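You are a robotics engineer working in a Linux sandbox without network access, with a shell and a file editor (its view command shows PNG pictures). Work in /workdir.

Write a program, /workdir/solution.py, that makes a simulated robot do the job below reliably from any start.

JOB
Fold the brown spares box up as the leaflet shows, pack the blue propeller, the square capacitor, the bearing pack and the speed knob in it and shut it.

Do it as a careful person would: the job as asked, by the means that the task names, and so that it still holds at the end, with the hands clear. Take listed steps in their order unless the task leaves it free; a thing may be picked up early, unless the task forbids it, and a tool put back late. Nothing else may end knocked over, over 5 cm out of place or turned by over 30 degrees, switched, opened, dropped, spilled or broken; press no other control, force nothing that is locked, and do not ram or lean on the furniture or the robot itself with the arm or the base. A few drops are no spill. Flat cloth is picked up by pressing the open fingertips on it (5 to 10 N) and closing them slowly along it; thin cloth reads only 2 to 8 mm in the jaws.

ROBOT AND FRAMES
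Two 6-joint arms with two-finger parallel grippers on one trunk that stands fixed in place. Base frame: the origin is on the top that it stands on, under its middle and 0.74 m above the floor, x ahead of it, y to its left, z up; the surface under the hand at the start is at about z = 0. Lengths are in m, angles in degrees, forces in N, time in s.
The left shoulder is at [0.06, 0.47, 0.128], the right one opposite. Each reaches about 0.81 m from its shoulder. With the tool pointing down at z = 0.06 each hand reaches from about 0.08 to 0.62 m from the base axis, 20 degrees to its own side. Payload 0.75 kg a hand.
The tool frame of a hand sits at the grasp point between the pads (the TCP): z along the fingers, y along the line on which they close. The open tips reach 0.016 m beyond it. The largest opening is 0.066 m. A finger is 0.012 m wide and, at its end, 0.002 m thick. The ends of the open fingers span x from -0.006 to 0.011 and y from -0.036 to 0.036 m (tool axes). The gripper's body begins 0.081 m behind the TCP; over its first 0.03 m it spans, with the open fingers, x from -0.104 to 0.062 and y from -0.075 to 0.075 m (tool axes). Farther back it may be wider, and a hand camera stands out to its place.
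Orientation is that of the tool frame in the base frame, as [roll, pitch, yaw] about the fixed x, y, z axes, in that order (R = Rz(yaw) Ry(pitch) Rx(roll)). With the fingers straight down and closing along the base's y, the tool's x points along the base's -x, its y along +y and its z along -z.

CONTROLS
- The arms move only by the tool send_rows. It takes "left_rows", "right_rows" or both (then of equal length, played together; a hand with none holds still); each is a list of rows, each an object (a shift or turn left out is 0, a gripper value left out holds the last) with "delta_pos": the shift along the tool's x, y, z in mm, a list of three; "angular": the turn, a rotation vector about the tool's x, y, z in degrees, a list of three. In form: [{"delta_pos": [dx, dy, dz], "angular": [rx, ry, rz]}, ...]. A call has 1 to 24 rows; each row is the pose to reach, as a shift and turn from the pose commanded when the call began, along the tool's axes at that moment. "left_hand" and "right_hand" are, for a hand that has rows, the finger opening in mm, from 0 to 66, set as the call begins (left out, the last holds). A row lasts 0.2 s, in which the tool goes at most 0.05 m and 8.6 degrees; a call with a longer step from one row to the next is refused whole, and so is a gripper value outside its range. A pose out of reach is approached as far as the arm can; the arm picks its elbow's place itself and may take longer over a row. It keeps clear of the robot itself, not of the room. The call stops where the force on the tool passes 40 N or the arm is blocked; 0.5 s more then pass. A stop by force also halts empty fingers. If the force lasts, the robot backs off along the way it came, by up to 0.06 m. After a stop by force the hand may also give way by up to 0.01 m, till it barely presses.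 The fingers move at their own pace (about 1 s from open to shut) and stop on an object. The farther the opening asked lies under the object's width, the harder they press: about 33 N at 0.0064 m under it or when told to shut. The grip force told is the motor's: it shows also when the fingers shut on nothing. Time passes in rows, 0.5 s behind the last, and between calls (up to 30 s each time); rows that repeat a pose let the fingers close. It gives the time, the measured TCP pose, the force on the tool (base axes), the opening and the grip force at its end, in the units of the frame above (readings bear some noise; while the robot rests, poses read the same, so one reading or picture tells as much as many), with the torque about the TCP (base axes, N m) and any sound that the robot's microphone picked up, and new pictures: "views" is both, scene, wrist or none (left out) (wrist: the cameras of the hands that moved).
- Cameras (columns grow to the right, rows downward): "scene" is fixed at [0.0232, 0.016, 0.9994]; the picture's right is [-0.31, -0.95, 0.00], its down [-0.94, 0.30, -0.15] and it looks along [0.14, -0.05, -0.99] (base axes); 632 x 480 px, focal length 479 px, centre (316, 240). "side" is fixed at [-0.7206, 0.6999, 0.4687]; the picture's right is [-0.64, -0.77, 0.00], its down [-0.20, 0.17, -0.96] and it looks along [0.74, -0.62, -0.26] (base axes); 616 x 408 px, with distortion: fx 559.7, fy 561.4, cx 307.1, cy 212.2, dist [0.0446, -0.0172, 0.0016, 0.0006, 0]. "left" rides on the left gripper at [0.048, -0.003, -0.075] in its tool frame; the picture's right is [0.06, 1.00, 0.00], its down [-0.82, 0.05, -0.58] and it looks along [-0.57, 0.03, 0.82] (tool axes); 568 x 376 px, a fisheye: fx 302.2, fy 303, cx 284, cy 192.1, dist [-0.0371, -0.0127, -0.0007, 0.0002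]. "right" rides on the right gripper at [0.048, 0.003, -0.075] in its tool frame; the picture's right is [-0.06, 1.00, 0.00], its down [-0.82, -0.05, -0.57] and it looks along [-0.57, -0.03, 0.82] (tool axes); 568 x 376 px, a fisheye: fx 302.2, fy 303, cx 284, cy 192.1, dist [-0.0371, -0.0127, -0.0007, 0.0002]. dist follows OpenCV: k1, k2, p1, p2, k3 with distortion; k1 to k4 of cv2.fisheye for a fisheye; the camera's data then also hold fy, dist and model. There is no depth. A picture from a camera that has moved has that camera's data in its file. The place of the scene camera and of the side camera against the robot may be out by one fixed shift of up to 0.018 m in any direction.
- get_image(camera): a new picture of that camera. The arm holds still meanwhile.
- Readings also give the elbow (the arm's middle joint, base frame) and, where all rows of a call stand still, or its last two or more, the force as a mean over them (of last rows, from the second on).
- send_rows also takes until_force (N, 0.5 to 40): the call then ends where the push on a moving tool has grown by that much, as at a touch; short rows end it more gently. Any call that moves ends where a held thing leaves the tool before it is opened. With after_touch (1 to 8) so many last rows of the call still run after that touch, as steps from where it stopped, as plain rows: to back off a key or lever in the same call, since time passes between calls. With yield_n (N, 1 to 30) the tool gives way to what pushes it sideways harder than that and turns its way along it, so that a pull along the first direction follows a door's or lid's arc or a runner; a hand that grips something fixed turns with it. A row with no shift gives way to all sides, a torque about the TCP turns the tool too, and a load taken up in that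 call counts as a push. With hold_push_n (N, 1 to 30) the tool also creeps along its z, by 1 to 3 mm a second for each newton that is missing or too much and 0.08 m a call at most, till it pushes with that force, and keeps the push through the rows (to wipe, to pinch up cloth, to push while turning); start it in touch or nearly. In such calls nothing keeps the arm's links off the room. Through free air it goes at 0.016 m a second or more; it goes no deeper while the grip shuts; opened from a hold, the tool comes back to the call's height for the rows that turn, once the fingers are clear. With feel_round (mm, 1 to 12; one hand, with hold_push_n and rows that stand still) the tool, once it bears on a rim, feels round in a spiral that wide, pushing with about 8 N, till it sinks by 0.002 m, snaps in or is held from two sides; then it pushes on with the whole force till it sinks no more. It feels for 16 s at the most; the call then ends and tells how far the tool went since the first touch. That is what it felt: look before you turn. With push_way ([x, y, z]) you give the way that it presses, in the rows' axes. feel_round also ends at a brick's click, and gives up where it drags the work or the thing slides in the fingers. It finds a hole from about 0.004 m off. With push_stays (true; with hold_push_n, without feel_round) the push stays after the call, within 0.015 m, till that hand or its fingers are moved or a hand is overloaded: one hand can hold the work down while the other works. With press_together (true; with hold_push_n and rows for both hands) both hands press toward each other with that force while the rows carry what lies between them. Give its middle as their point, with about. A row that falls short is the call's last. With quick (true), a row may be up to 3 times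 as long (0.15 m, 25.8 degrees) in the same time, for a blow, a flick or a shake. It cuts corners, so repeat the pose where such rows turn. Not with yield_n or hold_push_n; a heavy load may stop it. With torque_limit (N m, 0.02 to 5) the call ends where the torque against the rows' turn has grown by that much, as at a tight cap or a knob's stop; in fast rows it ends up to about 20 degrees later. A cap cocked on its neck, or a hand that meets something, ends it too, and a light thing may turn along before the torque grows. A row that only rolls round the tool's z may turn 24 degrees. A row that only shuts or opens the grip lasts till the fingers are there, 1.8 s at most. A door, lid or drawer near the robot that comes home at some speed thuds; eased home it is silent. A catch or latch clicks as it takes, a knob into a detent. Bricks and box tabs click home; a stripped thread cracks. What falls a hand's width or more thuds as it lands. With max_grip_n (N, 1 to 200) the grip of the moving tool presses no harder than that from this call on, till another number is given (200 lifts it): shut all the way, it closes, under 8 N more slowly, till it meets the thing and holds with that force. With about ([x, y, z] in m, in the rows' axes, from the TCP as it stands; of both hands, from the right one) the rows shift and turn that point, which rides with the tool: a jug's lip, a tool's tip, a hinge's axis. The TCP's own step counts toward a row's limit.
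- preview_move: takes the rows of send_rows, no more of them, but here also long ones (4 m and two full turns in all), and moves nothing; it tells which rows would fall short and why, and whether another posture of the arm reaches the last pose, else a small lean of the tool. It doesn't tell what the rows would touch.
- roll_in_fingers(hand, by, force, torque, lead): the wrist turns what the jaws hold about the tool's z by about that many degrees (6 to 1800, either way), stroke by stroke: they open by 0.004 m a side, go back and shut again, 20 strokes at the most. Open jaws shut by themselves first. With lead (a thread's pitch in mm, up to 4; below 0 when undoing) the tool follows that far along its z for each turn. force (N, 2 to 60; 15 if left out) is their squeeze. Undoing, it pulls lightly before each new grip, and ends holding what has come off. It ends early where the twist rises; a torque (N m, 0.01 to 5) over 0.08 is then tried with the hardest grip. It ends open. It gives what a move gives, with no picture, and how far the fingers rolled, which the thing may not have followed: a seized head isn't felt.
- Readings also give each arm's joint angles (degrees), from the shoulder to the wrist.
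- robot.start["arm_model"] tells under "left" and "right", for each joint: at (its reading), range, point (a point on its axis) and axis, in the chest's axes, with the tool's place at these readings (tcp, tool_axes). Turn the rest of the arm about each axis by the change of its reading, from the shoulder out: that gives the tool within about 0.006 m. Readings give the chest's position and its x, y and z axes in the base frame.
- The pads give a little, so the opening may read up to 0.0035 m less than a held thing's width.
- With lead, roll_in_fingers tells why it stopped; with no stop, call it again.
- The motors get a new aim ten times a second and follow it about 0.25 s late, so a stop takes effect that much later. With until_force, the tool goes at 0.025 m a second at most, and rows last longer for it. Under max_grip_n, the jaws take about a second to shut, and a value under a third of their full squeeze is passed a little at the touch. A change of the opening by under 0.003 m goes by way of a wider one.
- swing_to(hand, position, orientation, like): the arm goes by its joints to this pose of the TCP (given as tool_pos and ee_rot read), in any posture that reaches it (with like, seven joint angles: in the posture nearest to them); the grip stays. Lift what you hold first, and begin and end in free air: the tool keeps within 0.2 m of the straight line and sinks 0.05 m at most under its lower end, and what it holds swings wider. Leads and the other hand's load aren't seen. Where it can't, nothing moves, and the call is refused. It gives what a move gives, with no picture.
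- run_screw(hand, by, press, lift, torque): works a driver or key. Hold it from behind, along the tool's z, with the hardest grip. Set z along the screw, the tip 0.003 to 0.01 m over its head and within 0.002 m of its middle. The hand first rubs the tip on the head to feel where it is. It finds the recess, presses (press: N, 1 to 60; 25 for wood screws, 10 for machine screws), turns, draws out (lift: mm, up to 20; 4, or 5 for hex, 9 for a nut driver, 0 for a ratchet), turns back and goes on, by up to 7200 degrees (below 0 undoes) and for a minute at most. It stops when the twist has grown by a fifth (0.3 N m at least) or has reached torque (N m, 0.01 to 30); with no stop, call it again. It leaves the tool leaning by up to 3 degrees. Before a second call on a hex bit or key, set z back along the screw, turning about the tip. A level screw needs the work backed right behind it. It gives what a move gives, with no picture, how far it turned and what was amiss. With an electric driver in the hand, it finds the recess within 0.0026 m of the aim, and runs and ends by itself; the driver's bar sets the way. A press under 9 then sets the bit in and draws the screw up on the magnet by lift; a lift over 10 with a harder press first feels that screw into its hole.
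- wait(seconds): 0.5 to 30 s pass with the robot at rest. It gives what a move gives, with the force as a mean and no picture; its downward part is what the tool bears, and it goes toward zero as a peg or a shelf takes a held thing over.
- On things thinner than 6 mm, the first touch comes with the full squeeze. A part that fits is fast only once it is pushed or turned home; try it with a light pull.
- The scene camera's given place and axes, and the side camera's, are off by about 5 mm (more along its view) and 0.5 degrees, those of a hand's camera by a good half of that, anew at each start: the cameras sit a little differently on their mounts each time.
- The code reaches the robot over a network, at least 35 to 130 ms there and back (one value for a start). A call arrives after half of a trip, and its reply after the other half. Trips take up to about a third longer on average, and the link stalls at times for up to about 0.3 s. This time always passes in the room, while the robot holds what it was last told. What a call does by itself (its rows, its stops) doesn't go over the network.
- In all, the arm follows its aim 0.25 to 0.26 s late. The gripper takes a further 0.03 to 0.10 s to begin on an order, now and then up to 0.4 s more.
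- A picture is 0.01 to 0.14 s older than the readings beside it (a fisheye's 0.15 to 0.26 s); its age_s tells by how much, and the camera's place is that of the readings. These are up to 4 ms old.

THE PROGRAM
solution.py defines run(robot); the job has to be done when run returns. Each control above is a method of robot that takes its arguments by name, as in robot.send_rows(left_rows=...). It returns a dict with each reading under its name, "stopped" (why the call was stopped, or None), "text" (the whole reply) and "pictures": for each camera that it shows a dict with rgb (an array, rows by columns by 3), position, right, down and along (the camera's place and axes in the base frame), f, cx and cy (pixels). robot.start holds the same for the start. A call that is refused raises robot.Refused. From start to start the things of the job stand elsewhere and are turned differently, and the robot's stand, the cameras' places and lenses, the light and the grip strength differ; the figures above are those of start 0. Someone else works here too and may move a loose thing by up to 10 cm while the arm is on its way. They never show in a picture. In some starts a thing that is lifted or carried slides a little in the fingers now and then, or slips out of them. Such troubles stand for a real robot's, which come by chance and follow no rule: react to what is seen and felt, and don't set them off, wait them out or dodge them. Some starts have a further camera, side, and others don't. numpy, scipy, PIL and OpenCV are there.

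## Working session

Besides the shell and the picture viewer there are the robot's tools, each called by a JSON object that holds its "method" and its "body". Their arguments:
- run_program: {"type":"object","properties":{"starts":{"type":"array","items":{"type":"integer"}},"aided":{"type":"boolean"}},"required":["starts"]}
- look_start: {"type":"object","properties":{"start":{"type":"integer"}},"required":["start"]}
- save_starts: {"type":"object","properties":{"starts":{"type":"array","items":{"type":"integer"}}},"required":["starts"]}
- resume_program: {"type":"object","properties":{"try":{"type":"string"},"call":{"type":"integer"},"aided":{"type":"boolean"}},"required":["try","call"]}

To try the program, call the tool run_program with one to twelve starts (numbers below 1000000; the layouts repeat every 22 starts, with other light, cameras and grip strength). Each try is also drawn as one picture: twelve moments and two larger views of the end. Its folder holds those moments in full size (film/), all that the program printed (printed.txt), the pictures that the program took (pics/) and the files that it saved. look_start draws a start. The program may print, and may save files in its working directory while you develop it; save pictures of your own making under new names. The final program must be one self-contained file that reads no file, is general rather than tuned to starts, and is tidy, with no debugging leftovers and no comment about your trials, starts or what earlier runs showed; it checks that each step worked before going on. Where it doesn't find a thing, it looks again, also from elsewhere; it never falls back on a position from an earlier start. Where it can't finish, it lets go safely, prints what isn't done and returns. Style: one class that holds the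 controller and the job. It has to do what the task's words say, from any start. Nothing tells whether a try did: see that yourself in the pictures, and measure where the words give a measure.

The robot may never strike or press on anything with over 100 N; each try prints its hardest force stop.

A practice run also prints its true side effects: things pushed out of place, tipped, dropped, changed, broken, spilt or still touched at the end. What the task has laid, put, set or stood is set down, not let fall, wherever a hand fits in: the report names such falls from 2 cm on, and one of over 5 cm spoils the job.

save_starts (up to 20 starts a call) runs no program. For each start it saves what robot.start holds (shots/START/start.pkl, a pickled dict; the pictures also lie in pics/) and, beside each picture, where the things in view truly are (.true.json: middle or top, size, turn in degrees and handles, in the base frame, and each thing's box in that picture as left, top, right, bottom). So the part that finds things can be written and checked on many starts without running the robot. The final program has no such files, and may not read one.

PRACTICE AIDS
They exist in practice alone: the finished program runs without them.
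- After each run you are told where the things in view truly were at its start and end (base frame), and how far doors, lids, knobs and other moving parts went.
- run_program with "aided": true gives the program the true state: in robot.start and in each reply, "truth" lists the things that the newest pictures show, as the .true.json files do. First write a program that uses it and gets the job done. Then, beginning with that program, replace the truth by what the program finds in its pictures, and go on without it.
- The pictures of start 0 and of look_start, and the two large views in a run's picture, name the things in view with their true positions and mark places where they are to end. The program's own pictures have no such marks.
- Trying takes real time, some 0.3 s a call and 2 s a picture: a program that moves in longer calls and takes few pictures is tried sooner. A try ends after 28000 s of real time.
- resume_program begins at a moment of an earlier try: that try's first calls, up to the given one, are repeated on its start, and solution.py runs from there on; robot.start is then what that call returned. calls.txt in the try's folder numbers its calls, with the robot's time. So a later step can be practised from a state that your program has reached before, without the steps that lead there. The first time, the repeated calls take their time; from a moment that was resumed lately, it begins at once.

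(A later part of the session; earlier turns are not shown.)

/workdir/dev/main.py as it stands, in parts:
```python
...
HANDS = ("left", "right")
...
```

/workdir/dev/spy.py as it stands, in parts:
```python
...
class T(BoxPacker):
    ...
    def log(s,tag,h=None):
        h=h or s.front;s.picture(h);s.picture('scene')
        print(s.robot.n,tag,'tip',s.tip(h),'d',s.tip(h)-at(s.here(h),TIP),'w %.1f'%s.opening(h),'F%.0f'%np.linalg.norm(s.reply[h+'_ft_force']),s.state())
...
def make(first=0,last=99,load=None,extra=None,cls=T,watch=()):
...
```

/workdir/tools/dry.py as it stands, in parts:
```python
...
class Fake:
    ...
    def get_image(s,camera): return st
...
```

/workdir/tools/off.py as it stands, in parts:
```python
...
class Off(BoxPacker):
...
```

{"method": "resume_program", "body": {"try": "056_start7", "call": 357, "aided": true}}

```text
start 7: the program ran to its end; ended at 1139 s after 398 calls; force stops 7, the hardest at 46 N; side effects: none; picture: runs/059_start7/film.png
truly, at the start (base frame, m): brown spares box middle [0.056, -0.184, 0.002], turned -174.0 degrees; blue propeller middle [0.238, 0.221, 0.01], turned -103.0 degrees; brown spares box inside top [0.056, -0.185, 0.003], turned -174.0 degrees; square capacitor middle [0.035, 0.174, 0.009], turned -134.0 degrees; bearing pack middle [0.184, 0.355, 0.009], turned -24.0 degrees; speed knob middle [0.127, 0.255, 0.009], turned 18.0 degrees; brown spares box left lid wing middle [0.176, -0.377, 0.002], turned to 0.0 degrees (shut 90.0, open 0.0); marker pen middle [0.48, 0.35, 0.009], turned -78.0 degrees; brown spares box left back ear middle [0.176, -0.275, 0.002], turned to 0.0 degrees (shut 90.0, open 0.0); leaflet middle [0.442, -0.115, 0.133], turned -97.0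 degrees; brown spares box lid middle [0.076, -0.384, 0.002], turned to 0.0 degrees (shut 90.0, open 0.0); desk calendar middle [0.56, 0.21, 0.065], turned -98.0 degrees; brown spares box left side middle [0.166, -0.173, 0.002], turned to 0.0 degrees (shut 90.0, open 0.0); brown spares box back wall middle [0.066, -0.286, 0.002], turned to -0.0 degrees (shut 90.0, open 0.0)
truly, at the end (base frame, m): brown spares box middle [0.172, 0.018, 0.002], turned 165.0 degrees; blue propeller middle [0.276, 0.294, 0.01], turned -103.0 degrees; brown spares box inside top [0.172, 0.016, 0.003], turned 165.0 degrees; square capacitor middle [0.061, 0.269, 0.009], turned -134.0 degrees; bearing pack middle [0.184, 0.355, 0.009], turned -24.0 degrees; speed knob middle [0.15, 0.296, 0.009], turned 17.0 degrees; brown spares box wall top middle [0.191, 0.091, 0.05], turned to 81.1 degrees (shut 90.0, open 0.0); brown spares box inner wall middle [0.19, 0.087, 0.027], turned to 97.9 degrees (shut 90.0, open 0.0); brown spares box front wall middle [0.192, 0.094, 0.026], turned to 89.5 degrees (shut 90.0, open 0.0); brown spares box left front ear middle [0.247, 0.076, 0.026], turned to 89.6 degrees (shut 90.0, open 0.0); brown spares box left side middle [0.256, -0.005, 0.026], turned to 88.9 degrees (shut 90.0, open 0.0); brown spares box right side middle [0.088, 0.04, 0.026], turned to 89.6 degrees (shut 90.0, open 0.0); brown spares box left back ear middle [0.211, -0.07, 0.026], turned to 92.3 degrees (shut 90.0, open 0.0); brown spares box right back ear middle [0.095, -0.039, 0.026], turned to 93.5 degrees (shut 90.0, open 0.0); brown spares box back wall middle [0.147, -0.077, 0.017], turned to 40.1 degrees (shut 90.0, open 0.0); brown spares box lid middle [0.13, -0.142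, 0.088], turned to 8.1 degrees (shut 90.0, open 0.0)
truly, parts that move: brown spares box left lid wing turns from 90 (shut) to 0 (open) degrees: 0 at the start, -0.1 to 136.8 on the way, 58.9 at the end; brown spares box left back ear turns from 90 (shut) to 0 (open) degrees: 0 at the start, -0.4 to 156.6 on the way, 92.3 at the end; brown spares box lid turns from 90 (shut) to 0 (open) degrees: 0 at the start, -0.8 to 15.8 on the way, 8.1 at the end; brown spares box left side turns from 90 (shut) to 0 (open) degrees: 0 at the start, 0 to 91.7 on the way, 88.9 at the end; brown spares box back wall turns from 90 (shut) to 0 (open) degrees: -0 at the start, -0.6 to 90.6 on the way, 40.1 at the end; brown spares box inner wall turns from 90 (shut) to 0 (open) degrees: 1.4 at the start, 1.4 to 111.6 on the way, 97.9 at the end; brown spares box wall top turns from 90 (shut) to 0 (open) degrees: 1.4 at the start, 1.4 to 97 on the way, 81.1 at the end; brown spares box right side turns from 90 (shut) to 0 (open) degrees: 83.3 at the start, 83 to 91.3 on the way, 89.6 at the end
```

```bash
cd /workdir && tools/o | cut -c1-170 | head -120
```

```text
== 059_start7
   TEXT 368 ['stopped in row 1 (left hand): the held thing left the tool; the commanded pose is now the '] lock_front_wall:1040/roll_inner_wall:1028 [0.5, 0.6, 1.2] [1.0,
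373 paused tip [ -0.8 -75.1   5.9] d [-0.8 -0.1 -3.1] w 8.1 F10 err [-1.   0.1  0.2] fS=88 IW=112 WT=68 fFE=90 FW=90 nFE=90 nS=88
373 card? the rolled front wall w 8.1
   TEXT 377 ['heard: click, click'] lock_front_wall:1046
388 survey [97 98] front~88 err [-0.7  0.3  0.1] IW=89 WT=90
== 6 roll the inner wall in @388 t=598 real=70
394 survey [97 97] err [-0.6  0.7  0.1] 
397 card? the front wall w 8.5
401 card? the ear w 1.9
405 paused tip [71.2 38.4 30.2] d [-1.4  3.  -2.8] w 1.9 F8 err [-1.   1.9  0.3] fBE=157
406 card? the ear w 1.9
413 survey [97 98] ear11~92 err [-1.1 -0.8  0.1] fBE=93
421 survey [97 98] err [-0.9  0.2  0.1] 
424 card? the front wall w 8.5
429 card? the ear w 1.9
433 paused tip [-72.5  37.6  30.8] d [ 0.   2.3 -2.2] w 1.9 F6 err [-1.   2.1  0.4] nBE=159 IW=92
434 card? the ear w 1.9
441 survey [98 97] ear-11~92 err [-0.6 -0.8  0.3] nBE=94
== 7 fold the back ears in @444 t=704 real=219
448 survey [98 98] back~2 lid~-2 err [-0.6 -0.7  0.3] 
453 survey [97 98] err [-0.7 -0.1  0.2] 
456 card? the front wall w 8.5
463 survey [86 98] err [-1.1  2.5  0.1] 
468 card? the flap w 1.9
   TEXT 475 ['stopped in row 3 (left hand): the force on the tool passed its limit at 41 N (the readings'] raise_back:1113 [0.7, -1.9, 0.9] [-0.6, 0.2, -1.1]
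Trying again, because stopped in row 3 (left hand): the force on the tool passed i [raise_back:1113].
486 survey [98 97] back~14 lid~2 err [-0.8 -0.   0.2] LID=7 BW=9 WT=86
491 survey [94 97] err [-0.6  0.1  0.2] 
494 card? the front wall w 8.5
501 survey [80 96] err [-1.1  2.6  0.2] 
506 card? the flap w 1.9
519 paused tip [  3.9  42.6 214.9] d [ 3.9  1.2 -0.2] w 1.9 F15 err [-5.1 -6.1 -0.7] BW=91 FL=-14
527 survey [97 97] back~46 lid~8 err [-1.  -0.4  0.2] BW=44 FL=-2
== 8 fold the back wall up @527 t=832 real=380
532 survey [95 97] err [-0.5  0.4  0.1] LID=10
536 survey [95 97] err [-0.5  0.5  0.1] 
539 card? the front wall w 8.5
546 survey [74 92] err [-1.6  2.1  0.3] IW=95
556 survey [96 97] back~43 lid~6 wing1~1 err [-1.3  0.6  0.3] BW=41
559 card? the wing w 1.9
563 paused tip [ 64.2 176.4 129.6] d [ 0.5 -0.1 -2.6] w 1.9 F7 err [-0.9  1.   0.2] fW=137 LID=5 BW=44 FL=-6
572 survey [96 95] err [-0.6  0.7  0.3] FL=-3
575 card? the front wall w 8.5
582 survey [85 96] err [-1.7  2.2  0.2] 
592 survey [97 98] back~45 lid~3 wing1~84 err [-1.5  1.3  0.2] WT=83
595 crimp_wing:1160 tip [116.5 229.5 162.9] d [ 0.  -0.7 -0. ] w 57.7 F4 err [-1.5  1.1  0.2] fW=81
598 crimp_wing:1161 tip [ 67.8 191.6 117.6] d [0.2 0.4 0.7] w 57.7 F4 err [-1.3  0.9  0.2] LID=8 BW=37
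601 crimp_wing:1164 tip [ 59.6 181.  125.1] d [-8.   1.3 -2.1] w 26.6 F6 err [-1.2  0.3  0.2] BW=42
604 crimp_wing:1164 tip [ 54.7 181.2 125. ] d [-7.6  0.1 -1. ] w 22.9 F5 err [-1.3  0.9  0.2] 
607 crimp_wing:1164 tip [ 50.9 183.8 123.8] d [-7.4  1.2 -0.9] w 18.9 F4 err [-1.4  1.   0.2] 
610 crimp_wing:1164 tip [ 47.5 185.4 122.4] d [-7.9  1.  -0.7] w 12.9 F4 err [-1.3  0.5  0.2] 
613 paused tip [ 46.6 186.  121.7] d [-8.8  1.5 -1.4] w 12.9 F2 err [-1.3  0.3  0.1] 
616 crimp_wing:1166 tip [ 75.7 187.1 120.6] d [-2.4  1.3 -1.3] w 50.0 F5 err [-1.4  0.8  0.2] fW=59
619 crimp_wing:1167 tip [  0.2 230.  267.1] d [ 0.2  0.  -2.9] w 50.0 F5 err [-1.5  0.6  0.2] 
624 survey [94 92] err [-0.6  0.9  0.1] 
627 card? the front wall w 8.5
634 survey [83 92] err [-1.4  2.1  0.1] 
   TEXT 640 ['stopped in row 3 (left hand): the force on the tool passed its limit at 43 N (the readings'] fold_wings:1183/fold:1171/steady:1131/press:869 [0.0, -0.4, 1.2
Trying again, because stopped in row 3 (left hand): the force on the tool passed i [fold:1171/steady:1131/press:869].
652 survey [93 91] err [-0.9  0.7  0.1] 
   TEXT 655 ['stopped in row 3 (left hand): the force on the tool passed its limit at 41 N (the readings'] fold_wings:1183/fold:1171/steady:1131/press:869 [0.9, -0.1, 2.8
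Trying again, because stopped in row 3 (left hand): the force on the tool passed i [fold:1171/steady:1131/press:869].
667 survey [94 92] err [-0.7  1.1  0.2] 
671 survey [94 92] err [-0.6  0.9  0.1] 
674 card? the front wall w 8.5
681 survey [78 92] err [-1.5  2.2  0.2] IW=99
   TEXT 688 ['stopped in row 9 (left hand): the force on the tool passed its limit at 41 N (the readings'] /inspect_lid:1073/inspect:861/hover:856/travel:399 [0.0, 1.3, 3
Trying again, because stopped in row 9 (left hand): the force on the tool passed i [inspect:861/hover:856/travel:399].
700 survey [92 85] err [-0.7  0.9 -0. ] 
   TEXT 703 ['stopped in row 3 (left hand): the force on the tool passed its limit at 41 N (the readings'] fold_wings:1183/fold:1171/steady:1131/press:869 [0.3, 2.5, -1.2
Trying again, because stopped in row 3 (left hand): the force on the tool passed i [fold:1171/steady:1131/press:869].
715 survey [92 91] err [-0.8  0.8  0. ] 
719 survey [93 89] err [-0.7  0.6  0. ] 
722 card? the front wall w 8.5
729 survey [79 92] err [-1.7  2.1  0.1] 
   TEXT 735 ['stopped in row 3 (left hand): the force on the tool passed its limit at 46 N (the readings'] fold_wings:1183/fold:1171/steady:1131/press:869 [0.6, -0.9, 2.2
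Trying again, because stopped in row 3 (left hand): the force on the tool passed i [fold:1171/steady:1131/press:869].
746 survey [94 92] err [-0.7  0.9  0.1] 
   TEXT 749 ['stopped in row 3 (left hand): the force on the tool passed its limit at 44 N (the readings'] fold_wings:1183/fold:1171/steady:1131/press:869 [0.3, 3.0, 2.4]
Trying again, because stopped in row 3 (left hand): the force on the tool passed i [fold:1171/steady:1131/press:869].
FAIL @ 755   line 1183, in fold_wings;  line 419, in persist;main.Trouble: a wing does not stay in [fold_wings:1183];
05:24:16
```

```bash
cd /workdir; tools/py - <<'EOF'
from off import *
s=Off('059')
print([(p['n'],p['place'].round(1).tolist()) for p in s.pics if p['name']=='scene' and 520<p['n']<640][:14])
EOF
sed -n '826,834p' runs/059*/calls.txt | cut -c1-200; grep -n "stopped\|left the" runs/059*/calls.txt | head -3 | cut -c1-400
cat > /tmp/x.py <<'EOF'
EOF
cat > solution.py <<'EOF'
import sys;sys.path.insert(0,'/workdir/dev')
from spy import *
class U(T):
    def move(s,paths,**k):
        if len(paths)<2: return super().move(paths,**k)
        for i in range(3):
            super().move({h:p[i] for h,p in paths.items()},**k)
            for h in HANDS: s.log(i,h);print(s.reply[h+'_ft_force'],s.reply[h+'_joint angles'])
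            s.robot.get_image(camera='side')
        raise KeyError
run=make(8,8,load='059_start7',cls=U,watch=('raise_back',))
EOF
```

```text
[(527, [187.2, -27.1, 1.2]), (532, [191.4, -20.7, 2.1]), (536, [191.9, -19.8, 1.9]), (546, [172.0, -28.0, 14.0]), (556, [171.1, -27.1, 14.4]), (563, [167.7, -8.2, 15.1]), (572, [167.7, -8.2, 15.1]), (582, [172.0, -28.0, 14.0]), (592, [170.5, -27.9, 13.9]), (595, [168.9, -14.0, 14.1]), (598, [168.9, -14.0, 14.1]), (601, [168.9, -14.0, 14.1]), (604, [168.9, -14.0, 14.1]), (607, [168.9, -14.0, 14.1])]
```

{"method": "resume_program", "body": {"try": "059_start7", "call": 444, "aided": true}}

```text
start 7: the program ran to its end; ended at 752 s after 59 calls; force stops 0; side effects: spares box is still touched; spares box flap is still touched; picture: runs/060_start7/film.png
truly, at the start (base frame, m): brown spares box middle [0.056, -0.184, 0.002], turned -174.0 degrees; blue propeller middle [0.238, 0.221, 0.01], turned -103.0 degrees; brown spares box inside top [0.056, -0.185, 0.003], turned -174.0 degrees; square capacitor middle [0.035, 0.174, 0.009], turned -134.0 degrees; bearing pack middle [0.184, 0.355, 0.009], turned -24.0 degrees; speed knob middle [0.127, 0.255, 0.009], turned 18.0 degrees; brown spares box left lid wing middle [0.176, -0.377, 0.002], turned to 0.0 degrees (shut 90.0, open 0.0); marker pen middle [0.48, 0.35, 0.009], turned -78.0 degrees; brown spares box left back ear middle [0.176, -0.275, 0.002], turned to 0.0 degrees (shut 90.0, open 0.0); leaflet middle [0.442, -0.115, 0.133], turned -97.0 degrees; brown spares box lid middle [0.076, -0.384, 0.002], turned to 0.0 degrees (shut 90.0, open 0.0); desk calendar middle [0.56, 0.21, 0.065], turned -98.0 degrees; brown spares box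 left side middle [0.166, -0.173, 0.002], turned to 0.0 degrees (shut 90.0, open 0.0); brown spares box back wall middle [0.066, -0.286, 0.002], turned to -0.0 degrees (shut 90.0, open 0.0)
truly, at the end (base frame, m): brown spares box middle [0.191, 0.033, 0.027], turned 178.0 degrees; blue propeller middle [0.276, 0.294, 0.01], turned -103.0 degrees; brown spares box inside top [0.191, 0.032, 0.029], turned 178.0 degrees; square capacitor middle [0.061, 0.269, 0.009], turned -134.0 degrees; bearing pack middle [0.184, 0.355, 0.009], turned -24.0 degrees; speed knob middle [0.15, 0.296, 0.009], turned 17.0 degrees; brown spares box lid flap middle [0.184, -0.208, 0.19], turned to -3.4 degrees (shut 90.0, open 0.0); brown spares box right back ear middle [0.13, -0.027, 0.074], turned to 94.2 degrees (shut 90.0, open 0.0); brown spares box inner wall middle [0.193, 0.109, 0.027], turned to 93.1 degrees (shut 90.0, open 0.0); brown spares box left back ear middle [0.249, -0.031, 0.075], turned to 93.0 degrees (shut 90.0, open 0.0); brown spares box right side middle [0.105, 0.043, 0.05], turned to 89.9 degrees (shut 90.0, open 0.0); brown spares box left side middle [0.278, 0.038, 0.05], turned to 89.1 degrees (shut 90.0, open 0.0); brown spares box back wall middle [0.188, -0.062, 0.066], turned to 13.6 degrees (shut 90.0, open 0.0); brown spares box front wall middle [0.193, 0.116, 0.024], turned to 89.4 degrees (shut 90.0, open 0.0); brown spares box wall top middle [0.193, 0.12, 0.048], turned to 86.0 degrees (shut 90.0, open 0.0); brown spares box right front ear middle [0.136, 0.114, 0.025], turned to 89.6 degrees (shut 90.0, open 0.0)
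truly, parts that move: brown spares box left lid wing turns from 90 (shut) to 0 (open) degrees: 0 at the start, 0 to 0.1 on the way, 0.1 at the end; brown spares box left back ear turns from 90 (shut) to 0 (open) degrees: 0 at the start, -0.4 to 156.6 on the way, 93 at the end; brown spares box lid turns from 90 (shut) to 0 (open) degrees: 0 at the start, -0.7 to 8.8 on the way, 8.8 at the end; brown spares box left side turns from 90 (shut) to 0 (open) degrees: 0 at the start, 0 to 91.7 on the way, 89.1 at the end; brown spares box back wall turns from 90 (shut) to 0 (open) degrees: -0 at the start, -0.6 to 13.6 on the way, 13.6 at the end; brown spares box inner wall turns from 90 (shut) to 0 (open) degrees: 1.4 at the start, 1.4 to 111.6 on the way, 93.1 at the end; brown spares box wall top turns from 90 (shut) to 0 (open) degrees: 1.4 at the start, 1.4 to 97 on the way, 86 at the end; brown spares box right side turns from 90 (shut) to 0 (open) degrees: 83.3 at the start, 83 to 91.3 on the way, 89.9 at the end
```

```bash
cd /workdir && tools/o | cut -c1-170 | head -34 | tail -n +8
```

```text
473 raise_back:1104 tip [  0.3 235.7 203.9] d [ 0.3  0.4 -1. ] w 65.5 F2 err [ 0.  19.4 -0.2] tilt33 BW=-3
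476 raise_back:1105 tip [ -0.2 235.1 202.7] d [-0.2 -0.2 -2.2] w 1.9 F2 err [-0.  19.5 -0.2] tilt33 
476 card? the flap w 1.9
482 raise_back:1108 tip [ -1.2 -25.9 108.1] d [-1.2  0.2 -0.5] w 0.0 F5 err [ 0.5 18.7 -0.2] tilt32 BW=0
485 raise_back:1109 tip [-0.7  3.7 60.9] d [-0.7 -0.7 -1.9] w 0.0 F4 err [ 1.6 18.7  0. ] tilt32 
488 0 tip [-1.   5.1 53.9] d [-1.  -0.5 -7.2] w 0.0 F2 err [-2.8 15.2 -0.5] tilt30 BW=4
[-0.2, 0.3, 2.3] [67.6, 9.7, 0.0, 119.2, 42.2, 21.3, 28.4]
490 0 tip [  1.1 231.3 209.8] d [ 1.1  0.1 -1.5] w 1.9 F5 err [-2.8 15.2 -0.5] tilt30 
[-2.5, -1.4, -3.8] [35.1, -38.4, 0.0, 141.9, 56.6, 52.1, 7.3]
494 1 tip [-2.2  6.4 42. ] d [ -2.2  -4.8 -10.4] w 0.0 F6 err [-3.   8.9 -0.4] tilt24 LID=6 BW=9 FL=-3
[0.0, 3.3, 4.5] [68.3, 11.7, 0.0, 117.6, 36.0, 22.2, 34.8]
496 1 tip [  1.8 236.9 202. ] d [ 1.8  1.1 -1. ] w 1.9 F3 err [-3.   8.9 -0.4] tilt24 
[-0.8, 2.4, -0.5] [34.7, -38.3, 0.0, 142.1, 54.3, 52.7, 8.2]
500 2 tip [-2.1 11.1 34. ] d [-2.1 -4.7 -9.2] w 0.0 F6 err [-3.1  4.5 -0.4] tilt19 LID=9 BW=14
[-0.6, 5.3, 3.4] [69.0, 13.8, 0.0, 115.3, 31.0, 23.3, 39.9]
502 2 tip [  2.3 239.9 193.5] d [ 2.3  1.1 -0.5] w 1.9 F1 err [-3.1  4.5 -0.4] tilt19 
[0.4, -0.5, 0.5] [34.9, -37.9, 0.0, 142.6, 52.7, 52.4, 8.8]
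FAIL @ 503   line 1285, in <lambda>;  line 413, in persist;  line 1111, in raise_back;  File "solution.py", line 10, in move;KeyError;
05:29:12
```

```bash
cd /workdir && wc -l dev/main.py && sed -n 1,420p dev/main.py
```

```text
1302 dev/main.py
"""Folds the spares box, packs the four spares in it and shuts it.

Lengths are in mm, angles in degrees, forces in N.  The bench frame is the robot's base frame,
mirrored in y if need be so that the front of the box faces -y.  The arm on that side is the front
hand, the other one the back hand.  The box frame lies under the middle of the box's floor, with y
toward the lid; FAR and NEAR are its +x and -x sides.

A crease that is held for some seconds keeps about 0.6 of its angle, so panels are folded well past
the angle at which they are to stay.
"""
import contextlib
import itertools
import re

import cv2
import numpy as np
from scipy.ndimage import map_coordinates
from scipy.spatial.transform import Rotation

X, Y, Z = np.eye(3)
NO_FORCE = np.zeros(3)
HANDS = ("left", "right")
FAR, NEAR = 1, -1
BACK, FRONT = 1, -1

# The arms' soft joints: lag from friction (degrees), sag (degrees per N m), stiffness (N m per radian).
JOINTS = [0, 1, 3, 4, 5, 6]
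LAG = np.array([0.33, 0.17, 0.45, 0.155, 0.125, 0.30])
LAG_PER_LOAD = np.array([0, 0.07, 0, 0, 0, 0])
SAG_PER_LOAD = np.array([0, 0.142, 0.14, 0, 0.4, 0])
STIFFNESS = np.array([64., 230, 200, 100, 140, 10])

# Tool frame: the point between the fingertips, and points that bound the rest of the gripper.
TIP = np.array([3.3, 0, 16.6])
HULL = np.array([(x, y, z) for z in (-81, -140) for x, reach in ((-104, 22), (-65, 22), (-28, 72), (30, 72), (62, 15))
                 for y in np.linspace(-reach, reach, 5)])


def both_halves(half):
    return half + [(-x, y) for x, y in reversed(half)]


def blank_panels():
    """The flat blank: for each panel its parent, a point on its crease, the crease's axis and its outline."""
    panels = {
        "floor": (None, (0, 0), X, both_halves([(86.5, -79.2), (86.5, 79.1)])),
        "front": ("floor", (0, -79.2), -X, both_halves([(88, -127.1), (88, -79.2)])),
        "rim": ("front", (0, -127.1), -X, both_halves([(84.9, -133.8), (84.9, -127.1)])),
        "inner": ("rim", (0, -133.8), -X, both_halves([(28, -179.3), (31, -181.6), (64, -181.6), (67, -179.3),
                                                       (80.7, -179.3), (83.5, -133.8)])),
        "back": ("floor", (0, 79.1), X, both_halves([(88, 79.1), (88, 127.1)])),
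        "lid": ("back", (0, 127.1), X, both_halves([(81.7, 127.1), (81.7, 275)])),
        "flap": ("lid", (0, 275), X, both_halves([(77, 275), (65, 315)]))}
    for d in (FAR, NEAR):
        side = [(86.5, -75.7), (134.7, -75.7), (134.7, 75.7), (86.5, 75.7)]
        wing = [(81.7, 134), (96, 141), (110, 158), (121.5, 178), (121.5, 255), (81.7, 267)]
        panels["side", d] = ("floor", (d * 86.5, 0), -d * Y, np.multiply(side, (d, 1)))
        panels["wing", d] = ("lid", (d * 81.7, 0), -d * Y, np.multiply(wing, (d, 1)))
        for e, end in ((FRONT, 134.8), (BACK, 131.5)):
            ear = [(90, 75.7), (132.5, 75.7), (132.5, end - 19.7), (121.5, end), (90, end)]
            panels["ear", d, e] = (("side", d), (0, e * 75.7), e * X, np.multiply(ear, (d, e)))
    return panels


def unit(v):
    v = np.asarray(v, float)
    return v / (np.linalg.norm(v, axis=-1, keepdims=True) + 1e-12)


def rot(axis, degrees):
    x, y, z = axis
    k = np.array([[0, -z, y], [z, 0, -x], [-y, x, 0]])
    a = np.radians(degrees)
    return np.eye(3) + np.sin(a) * k + (1 - np.cos(a)) * k @ k


def pose(p=(0, 0, 0), r=np.eye(3)):
    m = np.eye(4)
    m[:3, :3], m[:3, 3] = r, p
    return m


def lying(x, y, yaw):
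    return pose([x, y, 0], rot(Z, yaw))


def inv(m):
    return pose(-m[:3, :3].T @ m[:3, 3], m[:3, :3].T)


def at(m, points):
    return np.asarray(points) @ m[:3, :3].T + m[:3, 3]


def hinge(point, axis, degrees):
    r = rot(axis, degrees)
    return pose(point - r @ point, r)


def arc(point, axis, start, end, m):
    """The poses through which m passes as it turns about a hinge."""
    angles = np.linspace(start, end, int(np.ceil(abs(end - start) / 6)) + 1)[1:]
    return [hinge(point, axis, a) @ m for a in angles]


def twist(x):
    return pose(x[:3], Rotation.from_rotvec(x[3:6], degrees=True).as_matrix())


def turn_of(m):
    return Rotation.from_matrix(m[:3, :3]).as_rotvec(degrees=True)


def squared(columns):
    u, _, v = np.linalg.svd(np.array(columns).T)
    return u @ v


def blend(a, b, t):
    r = a[:3, :3] @ Rotation.from_rotvec(t * turn_of(inv(a) @ b), degrees=True).as_matrix()
    return pose((1 - t) * a[:3, 3] + t * b[:3, 3], r)


def hand(p, yaw=90, lean=0, finger=0, tilt=0):
    """The tool pose that puts a fingertip at p.

    At yaw 0 the jaws close along y; lean lays the wrist toward -y and tilt toward +x; finger is the
    tip's distance from the middle of the jaws.
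    """
    r = rot(Y, tilt) @ rot(X, lean) @ rot(Z, yaw) @ np.diag([-1., 1, -1])
    return pose(p - r @ (TIP + finger * Y), r)


def drawn_back(m, distance):
    return m @ pose(-distance * Z)


def along_outline(outline, step=5):
    """Points along a closed outline and its direction at each; the direction is zero at the corners."""
    points, ways = [], []
    for a, b in zip(np.array(outline), np.roll(outline, -1, 0)):
        for t in np.linspace(0, 1, max(1, int(np.linalg.norm(b - a) / step)), endpoint=False):
            points.append([*(a + t * (b - a)), 0])
            ways.append([*unit(b - a) * (t > 0), 0])
    return np.array(points), np.array(ways)


def spun(part, times):
    return np.vstack([np.array(part) @ rot(Z, 360 * k / times)[:2, :2].T for k in range(times)])


def fill(image, outline, value=1):
    return cv2.fillPoly(image, [np.int32(np.round(16 * outline[:, :2]))], value, shift=4)


PANELS = blank_panels()
EDGES = {name: along_outline(panel[3]) for name, panel in PANELS.items()}
WORK_PLACE = np.array([185., -40, 4])
LID_PLACES = {NEAR: np.array([188., -28, 1]), FAR: np.array([172., -28, 14])}
FINGER_ROOM = both_halves([(70, -215), (145, -160), (145, 0)])

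# Each spare: its outline, the turn after which it looks the same, the ways across it in which the jaws can
# close (direction, width), its place in the box (x, y, yaw) and the yaw at which the hand has room there.
BLADE = [(12, -6), (33, -17), (43, -21), (50, -15), (53.5, 0), (51, 14), (46, 24), (39, 26), (30, 20), (21, 8),
         (12, 6), (6.5, 11.3)]
SPARES = {
    "speed knob": dict(outline=spun([(17, 0)], 24), radius=17, period=5, across=[(a, 34) for a in range(0, 180, 30)],
                       goal=(5, -42, 0), hand=90),
    "square capacitor": dict(outline=spun([(19, -15), (19, 15)], 2), radius=24, period=180, across=[(90, 30), (0, 38)],
                             goal=(53, -22, 0), hand=0),
    "bearing pack": dict(outline=spun([(22.5, -17), (22.5, 17)], 2), radius=28, period=180, across=[(90, 34), (0, 45)],
                         goal=(50, 27, 0), hand=0),
    "blue propeller": dict(outline=spun(BLADE, 3), radius=54, period=120, across=[(a, 26) for a in (36, 156, 96)],
                           goal=(-31, 4, -4), hand=30)}
GRASP_HEIGHT = 8
SETTING_TIME = 8
ABOVE_LID = hand([0, 230, 270], 0, -20)

# The part of the bench that is searched, as a grid of points.
CELL = 1.5
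BENCH = np.dstack(np.meshgrid(np.arange(-180, 540, CELL), np.arange(-660, 660, CELL), [0.]))


class Trouble(Exception):
    """A step did not go as planned."""


class BoxPacker:
    def __init__(self, robot):
        self.robot = robot
        self.reply = robot.start
        self.build_arms(1)
        self.offset = {h: np.zeros(6) for h in HANDS}
        self.mount = {name: np.zeros(6) for name in (*HANDS, "scene")}
        self.grey = {name: self.grey_of(robot.start["pictures"][name]["rgb"]) for name in self.mount}
        self.aim, self.sent, self.lag, self.push = {}, {}, {}, {}
        for h in HANDS:
            self.take_over(h)
        self.place = WORK_PLACE.copy()
        self.fold = {name: np.zeros(1) for name in PANELS}
        self.spares = {}
        self.bare = np.zeros(BENCH.shape[:2], bool)
        self.album = []
        self.clicked = False

    # ------------------------------------------------------------------ the arms' model

    def build_arms(self, sign):
        """Sets up the bench frame, with y multiplied by sign, and both arms' kinematics in it."""
        start = self.robot.start
        self.mirror = np.diag([1., sign, 1, 1])
        self.back, self.front = HANDS[::sign]
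        chest = self.mirror @ pose(1000 * np.array(start["chest position"]), squared(start["chest axes"]))
        self.arm = {}
        for h in HANDS:
            m = start["arm_model"][h]
            self.arm[h] = dict(at=np.array(m["at"])[JOINTS], range=np.array(m["range"])[JOINTS],
                               point=at(chest, 1000 * np.array(m["point"])[JOINTS]),
                               axis=sign * unit(np.array(m["axis"])[JOINTS]) @ chest[:3, :3].T,
                               tool=chest @ pose(1000 * np.array(m["tcp"]), squared(m["tool_axes"])) @ self.mirror)

    def mirrored(self, m):
        return self.mirror @ m @ self.mirror

    def chain(self, h, q):
        """The tool's pose, and a point on each joint's axis and its direction."""
        arm, m, points, ways = self.arm[h], np.eye(4), [], []
        for point, axis, angle in zip(arm["point"], arm["axis"], q - arm["at"]):
            points.append(at(m, point))
            ways.append(m[:3, :3] @ axis)
            m = m @ hinge(point, axis, angle)
        return m @ arm["tool"], np.array(points), np.array(ways)

    def solve(self, h, goal, q):
        q = np.array(q, float)
        for _ in range(50):
            m, points, ways = self.chain(h, q)
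            miss = np.r_[(goal[:3, 3] - m[:3, 3]) / 1000, np.radians(turn_of(goal @ inv(m)))]
            if abs(miss).max() < 2e-5:
                break
            jac = np.vstack([np.cross(ways, m[:3, 3] - points).T / 1000, ways.T])
            step = np.degrees(np.linalg.solve(jac.T @ jac + 1e-6 * np.eye(6), jac.T @ miss))
            q += step * min(1, 15 / abs(step).max())
        return q

    def posture(self, h, goal, near):
        """The joint readings, close to those given, at which the tool truly is at goal; None if there are none."""
        q = self.solve(h, goal, near + self.offset[h])
        reached = np.linalg.norm(self.chain(h, q)[0][:3, 3] - goal[:3, 3]) < 0.5
        q -= self.offset[h]
        low, high = self.arm[h]["range"].T
        return q if reached and (q > low + 1.5).all() and (q < high - 1.5).all() else None

    def natural_posture(self, h, goal):
        out = at(goal, -200 * Z) - self.arm[h]["point"][1]
        bearing = np.degrees(np.arctan2(out[1], out[0])) * self.arm[h]["axis"][0][2]
        roll = turn_of(inv(self.chain(h, np.array([bearing, 10, 80, 0, 90, 0]))[0]) @ goal)[2]
        return self.posture(h, goal, np.array([bearing, 10, 80, 0, 90, roll * self.arm[h]["axis"][0][2]]))

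    def is_handy(self, h, goal):
        """Whether the arm reaches goal with room to its own shoulder and to the mast."""
        body = np.vstack([at(goal, HULL), at(goal, TIP)])
        if (not 215 < np.linalg.norm(at(goal, -200 * Z) - self.arm[h]["point"][1]) < 585
                or np.hypot(body[:, 0], body[:, 1]).min() < 50):
            return False
        q = self.natural_posture(h, goal)
        return q is not None and abs(q[5]) < 165 and 15 < q[4] < 121

    def read_pose(self, h):
        r = Rotation.from_euler("xyz", self.reply[h + "_ee_rot"], degrees=True).as_matrix()
        return self.mirrored(pose(1000 * np.array(self.reply[h + "_tool_pos"]), r))

    def read_joints(self, h):
        return self.solve(h, self.read_pose(h), np.array(self.reply[h + "_joint angles"])[JOINTS])

    def opening(self, h):
        return 1000 * self.reply[h + "_width"]

    def tool(self, h):
        """Where the tool is."""
        return self.chain(h, self.read_joints(h) + self.offset[h])[0]

    def goal(self, h):
        """Where the tool is meant to be."""
        return self.chain(h, self.aim[h] + self.offset[h])[0]

    def command(self, h, q, lag=0, push=NO_FORCE):
        """The base-frame pose to command so that the soft joints come to rest at q, pushing with a force."""
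        m, points, ways = self.chain(h, q)
        masses = (((points[1] + points[2]) / 2, 0.8, 1), ((points[2] + points[4]) / 2, 0.75, 2),
                  (at(m, [-10, 0, -125]), 0.9, 5))
        load = -0.00981 * sum(kg * np.cross(ways, p - points)[:, 2] * (np.arange(6) <= last) for p, kg, last in masses)
        press = np.degrees(np.cross(ways, at(m, TIP) - points) @ (push + Z) / 1000 / STIFFNESS)
        return self.mirrored(self.chain(h, q + lag * (LAG + LAG_PER_LOAD * abs(load)) - SAG_PER_LOAD * load + press)[0])

    # ------------------------------------------------------------------ moving

    def call(self, control, **arguments):
        self.reply = getattr(self.robot, control)(**arguments)
        self.clicked |= "click" in self.reply["text"]

    def take_over(self, h):
        """Goes on from where the arm has stopped."""
        self.aim[h], self.lag[h], self.push[h] = self.read_joints(h), np.zeros(6), NO_FORCE
        self.sent[h] = self.command(h, self.aim[h])

    def anchor(self, h):
        """Rows are relative; this makes the pose that they start from a known one."""
        self.call("swing_to", hand=h, position=(self.sent[h][:3, 3] / 1000).tolist(),
                  orientation=Rotation.from_matrix(self.sent[h][:3, :3]).as_euler("xyz", degrees=True).tolist(),
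                  like=np.insert(self.aim[h], 2, 0).tolist())

    def plan_rows(self, h, poses, push):
        q, lag, sent, rows = self.aim[h], self.lag[h], self.sent[h], []
        for i, m in enumerate(poses):
            new = self.posture(h, m, q)
            if new is None:
                raise Trouble(f"the {h} hand cannot reach its pose")
            q, lag = new, np.clip(lag + (new - q) / 0.1, -1, 1)
            force = self.push[h] + (push - self.push[h]) * min(1, (i + 1) / 3)
            wanted = self.command(h, q, lag, force)
            sent = blend(sent, wanted, 8.4 / max(8.4, np.linalg.norm(turn_of(inv(sent) @ wanted))))
            rows.append((sent, q, lag, force))
        return rows

    def move(self, paths, speed=150, spin=35, grip=None, push=None, hold=0, carrying=False):
        """Takes hands along paths of bench-frame poses; grip and push give openings and lasting forces by hand."""
        grip, push = grip or {}, push or {}
        paths = {h: [self.goal(h), *np.reshape(paths.get(h, self.goal(h)), (-1, 4, 4))] for h in {*paths, *grip, *push}}
        poses = {h: [] for h in paths}
        for legs in zip(*(zip(path, path[1:]) for path in paths.values())):
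            seconds = max(max(np.linalg.norm(a[:3, 3] - b[:3, 3]) / speed, np.linalg.norm(turn_of(inv(a) @ b)) / spin)
                          for a, b in legs)
            count = max(1, int(np.ceil(seconds / 0.2 - 0.05)))
            for h, (a, b) in zip(paths, legs):
                poses[h] += [blend(a, b, (k + 1) / count) for k in range(count)]
        rows = {h: self.plan_rows(h, p + p[-1:] * max(hold, 3 - len(p) if push else 0), push.get(h, self.push[h]))
                for h, p in poses.items()}
        self.play(rows, grip, carrying)

    def play(self, rows, grip, carrying):
        first, count = 0, max(map(len, rows.values()))
        while first < count:
            arguments = {h + "_hand": float(np.clip(width, 0, 66)) for h, width in grip.items()}
            for h in rows:
                part = rows[h][first:first + 24]
                steps = [inv(self.sent[h]) @ row[0] for row in part]
                arguments[h + "_rows"] = [{"delta_pos": s[:3, 3].tolist(), "angular": turn_of(s).tolist()} for s in steps]
            self.call("send_rows", **arguments)
            for h in rows:
                self.sent[h], self.aim[h], self.lag[h], self.push[h] = rows[h][first:first + 24][-1]
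            stop = self.reply["stopped"]
            if stop and "left the tool" in stop and not carrying:
                first = min(first + int(re.search(r"row (\d+)", stop + " row 24")[1]), count - 1)
                for h in HANDS:
                    rows.setdefault(h, [(self.sent[h], self.aim[h], self.lag[h], self.push[h])] * count)
                    self.take_over(h)
            elif stop or "out of reach" in self.reply["text"]:
                for h in HANDS:
                    self.take_over(h)
                raise Trouble(stop or "a pose was out of reach")
            else:
                first, grip = first + 24, {}

    @property
    def box(self):
        return lying(*self.place)

    def go(self, h, path=None, grip=None, push=None, **options):
        """Moves one hand; the path and the force are in the box frame."""
        self.move({h: self.goal(h) if path is None else self.box @ path}, grip=None if grip is None else {h: grip},
                  push=None if push is None else {h: self.box[:3, :3] @ push}, **options)

    def here(self, h):
        return inv(self.box) @ self.goal(h)

    def tip(self, h):
        return at(inv(self.box) @ self.tool(h), TIP)

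    def pause(self, seconds):
        self.call("wait", seconds=seconds)

    def rise(self, h, height=70):
        """Eases off any push, then goes straight up."""
        m = self.here(h)
        way, easing = max(0, height - at(m, TIP)[2]), 4 * self.push[h].any()
        if way > 1 or easing:
            self.go(h, [m] * easing + [pose(way * Z) @ m], push=NO_FORCE)

    def travel(self, h, goal, **options):
        """Goes to a bench-frame pose round the arm's own shoulder, with the fingertips changing height evenly."""
        q = self.natural_posture(h, goal)
        if q is None:
            raise Trouble(f"the {h} hand cannot reach its pose")
        postures = np.linspace(self.aim[h], q, 2 + int(abs(q - self.aim[h]).max() / 20))
        path = np.array([self.chain(h, q + self.offset[h])[0] for q in postures])
        heights = np.array([at(m, TIP)[2] for m in path])
        path[:, 2, 3] += np.linspace(heights[0], heights[-1], len(path)) - heights
        self.move({h: path[1:]}, **options)

    def let_go(self, h):
        """Frees a hand from whatever it was doing and takes it up, as far as that is possible."""
        for motion in (lambda: self.go(h, push=NO_FORCE, grip=self.opening(h) + 14, hold=3),
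                       lambda: self.go(h, drawn_back(self.here(h), 45), speed=60),
                       lambda: self.rise(h, 110), lambda: self.anchor(h)):
            with contextlib.suppress(Trouble, self.robot.Refused):
                motion()

    def persist(self, attempt, failure, tries=4):
        """Repeats attempt(number of the try) until it tells of success."""
        for number in range(tries):
            try:
                if attempt(number):
                    return
            except Trouble as trouble:
                print(f"Trying again, because {trouble}.")
                for h in HANDS:
                    self.let_go(h)
        raise Trouble(failure)
```

```bash
cd /workdir; ls; ls tools dev
```

```text
dev
pics
runs
shots
solution.py
start0
tools
view
dev:
__pycache__
clear.py
core.py
ctl.py
dbg.py
flat.py
geo.py
job.py
job_proven.py
main.py
marks.pkl
spy.py
st
stage.py

tools:
cal.py
cal2.py
dry.py
dry2.py
fing.py
fric.py
fric2.py
lay.py
m
mont.py
o
off.py
oo
outline.py
pv.py
py
rep.py
s
v
```

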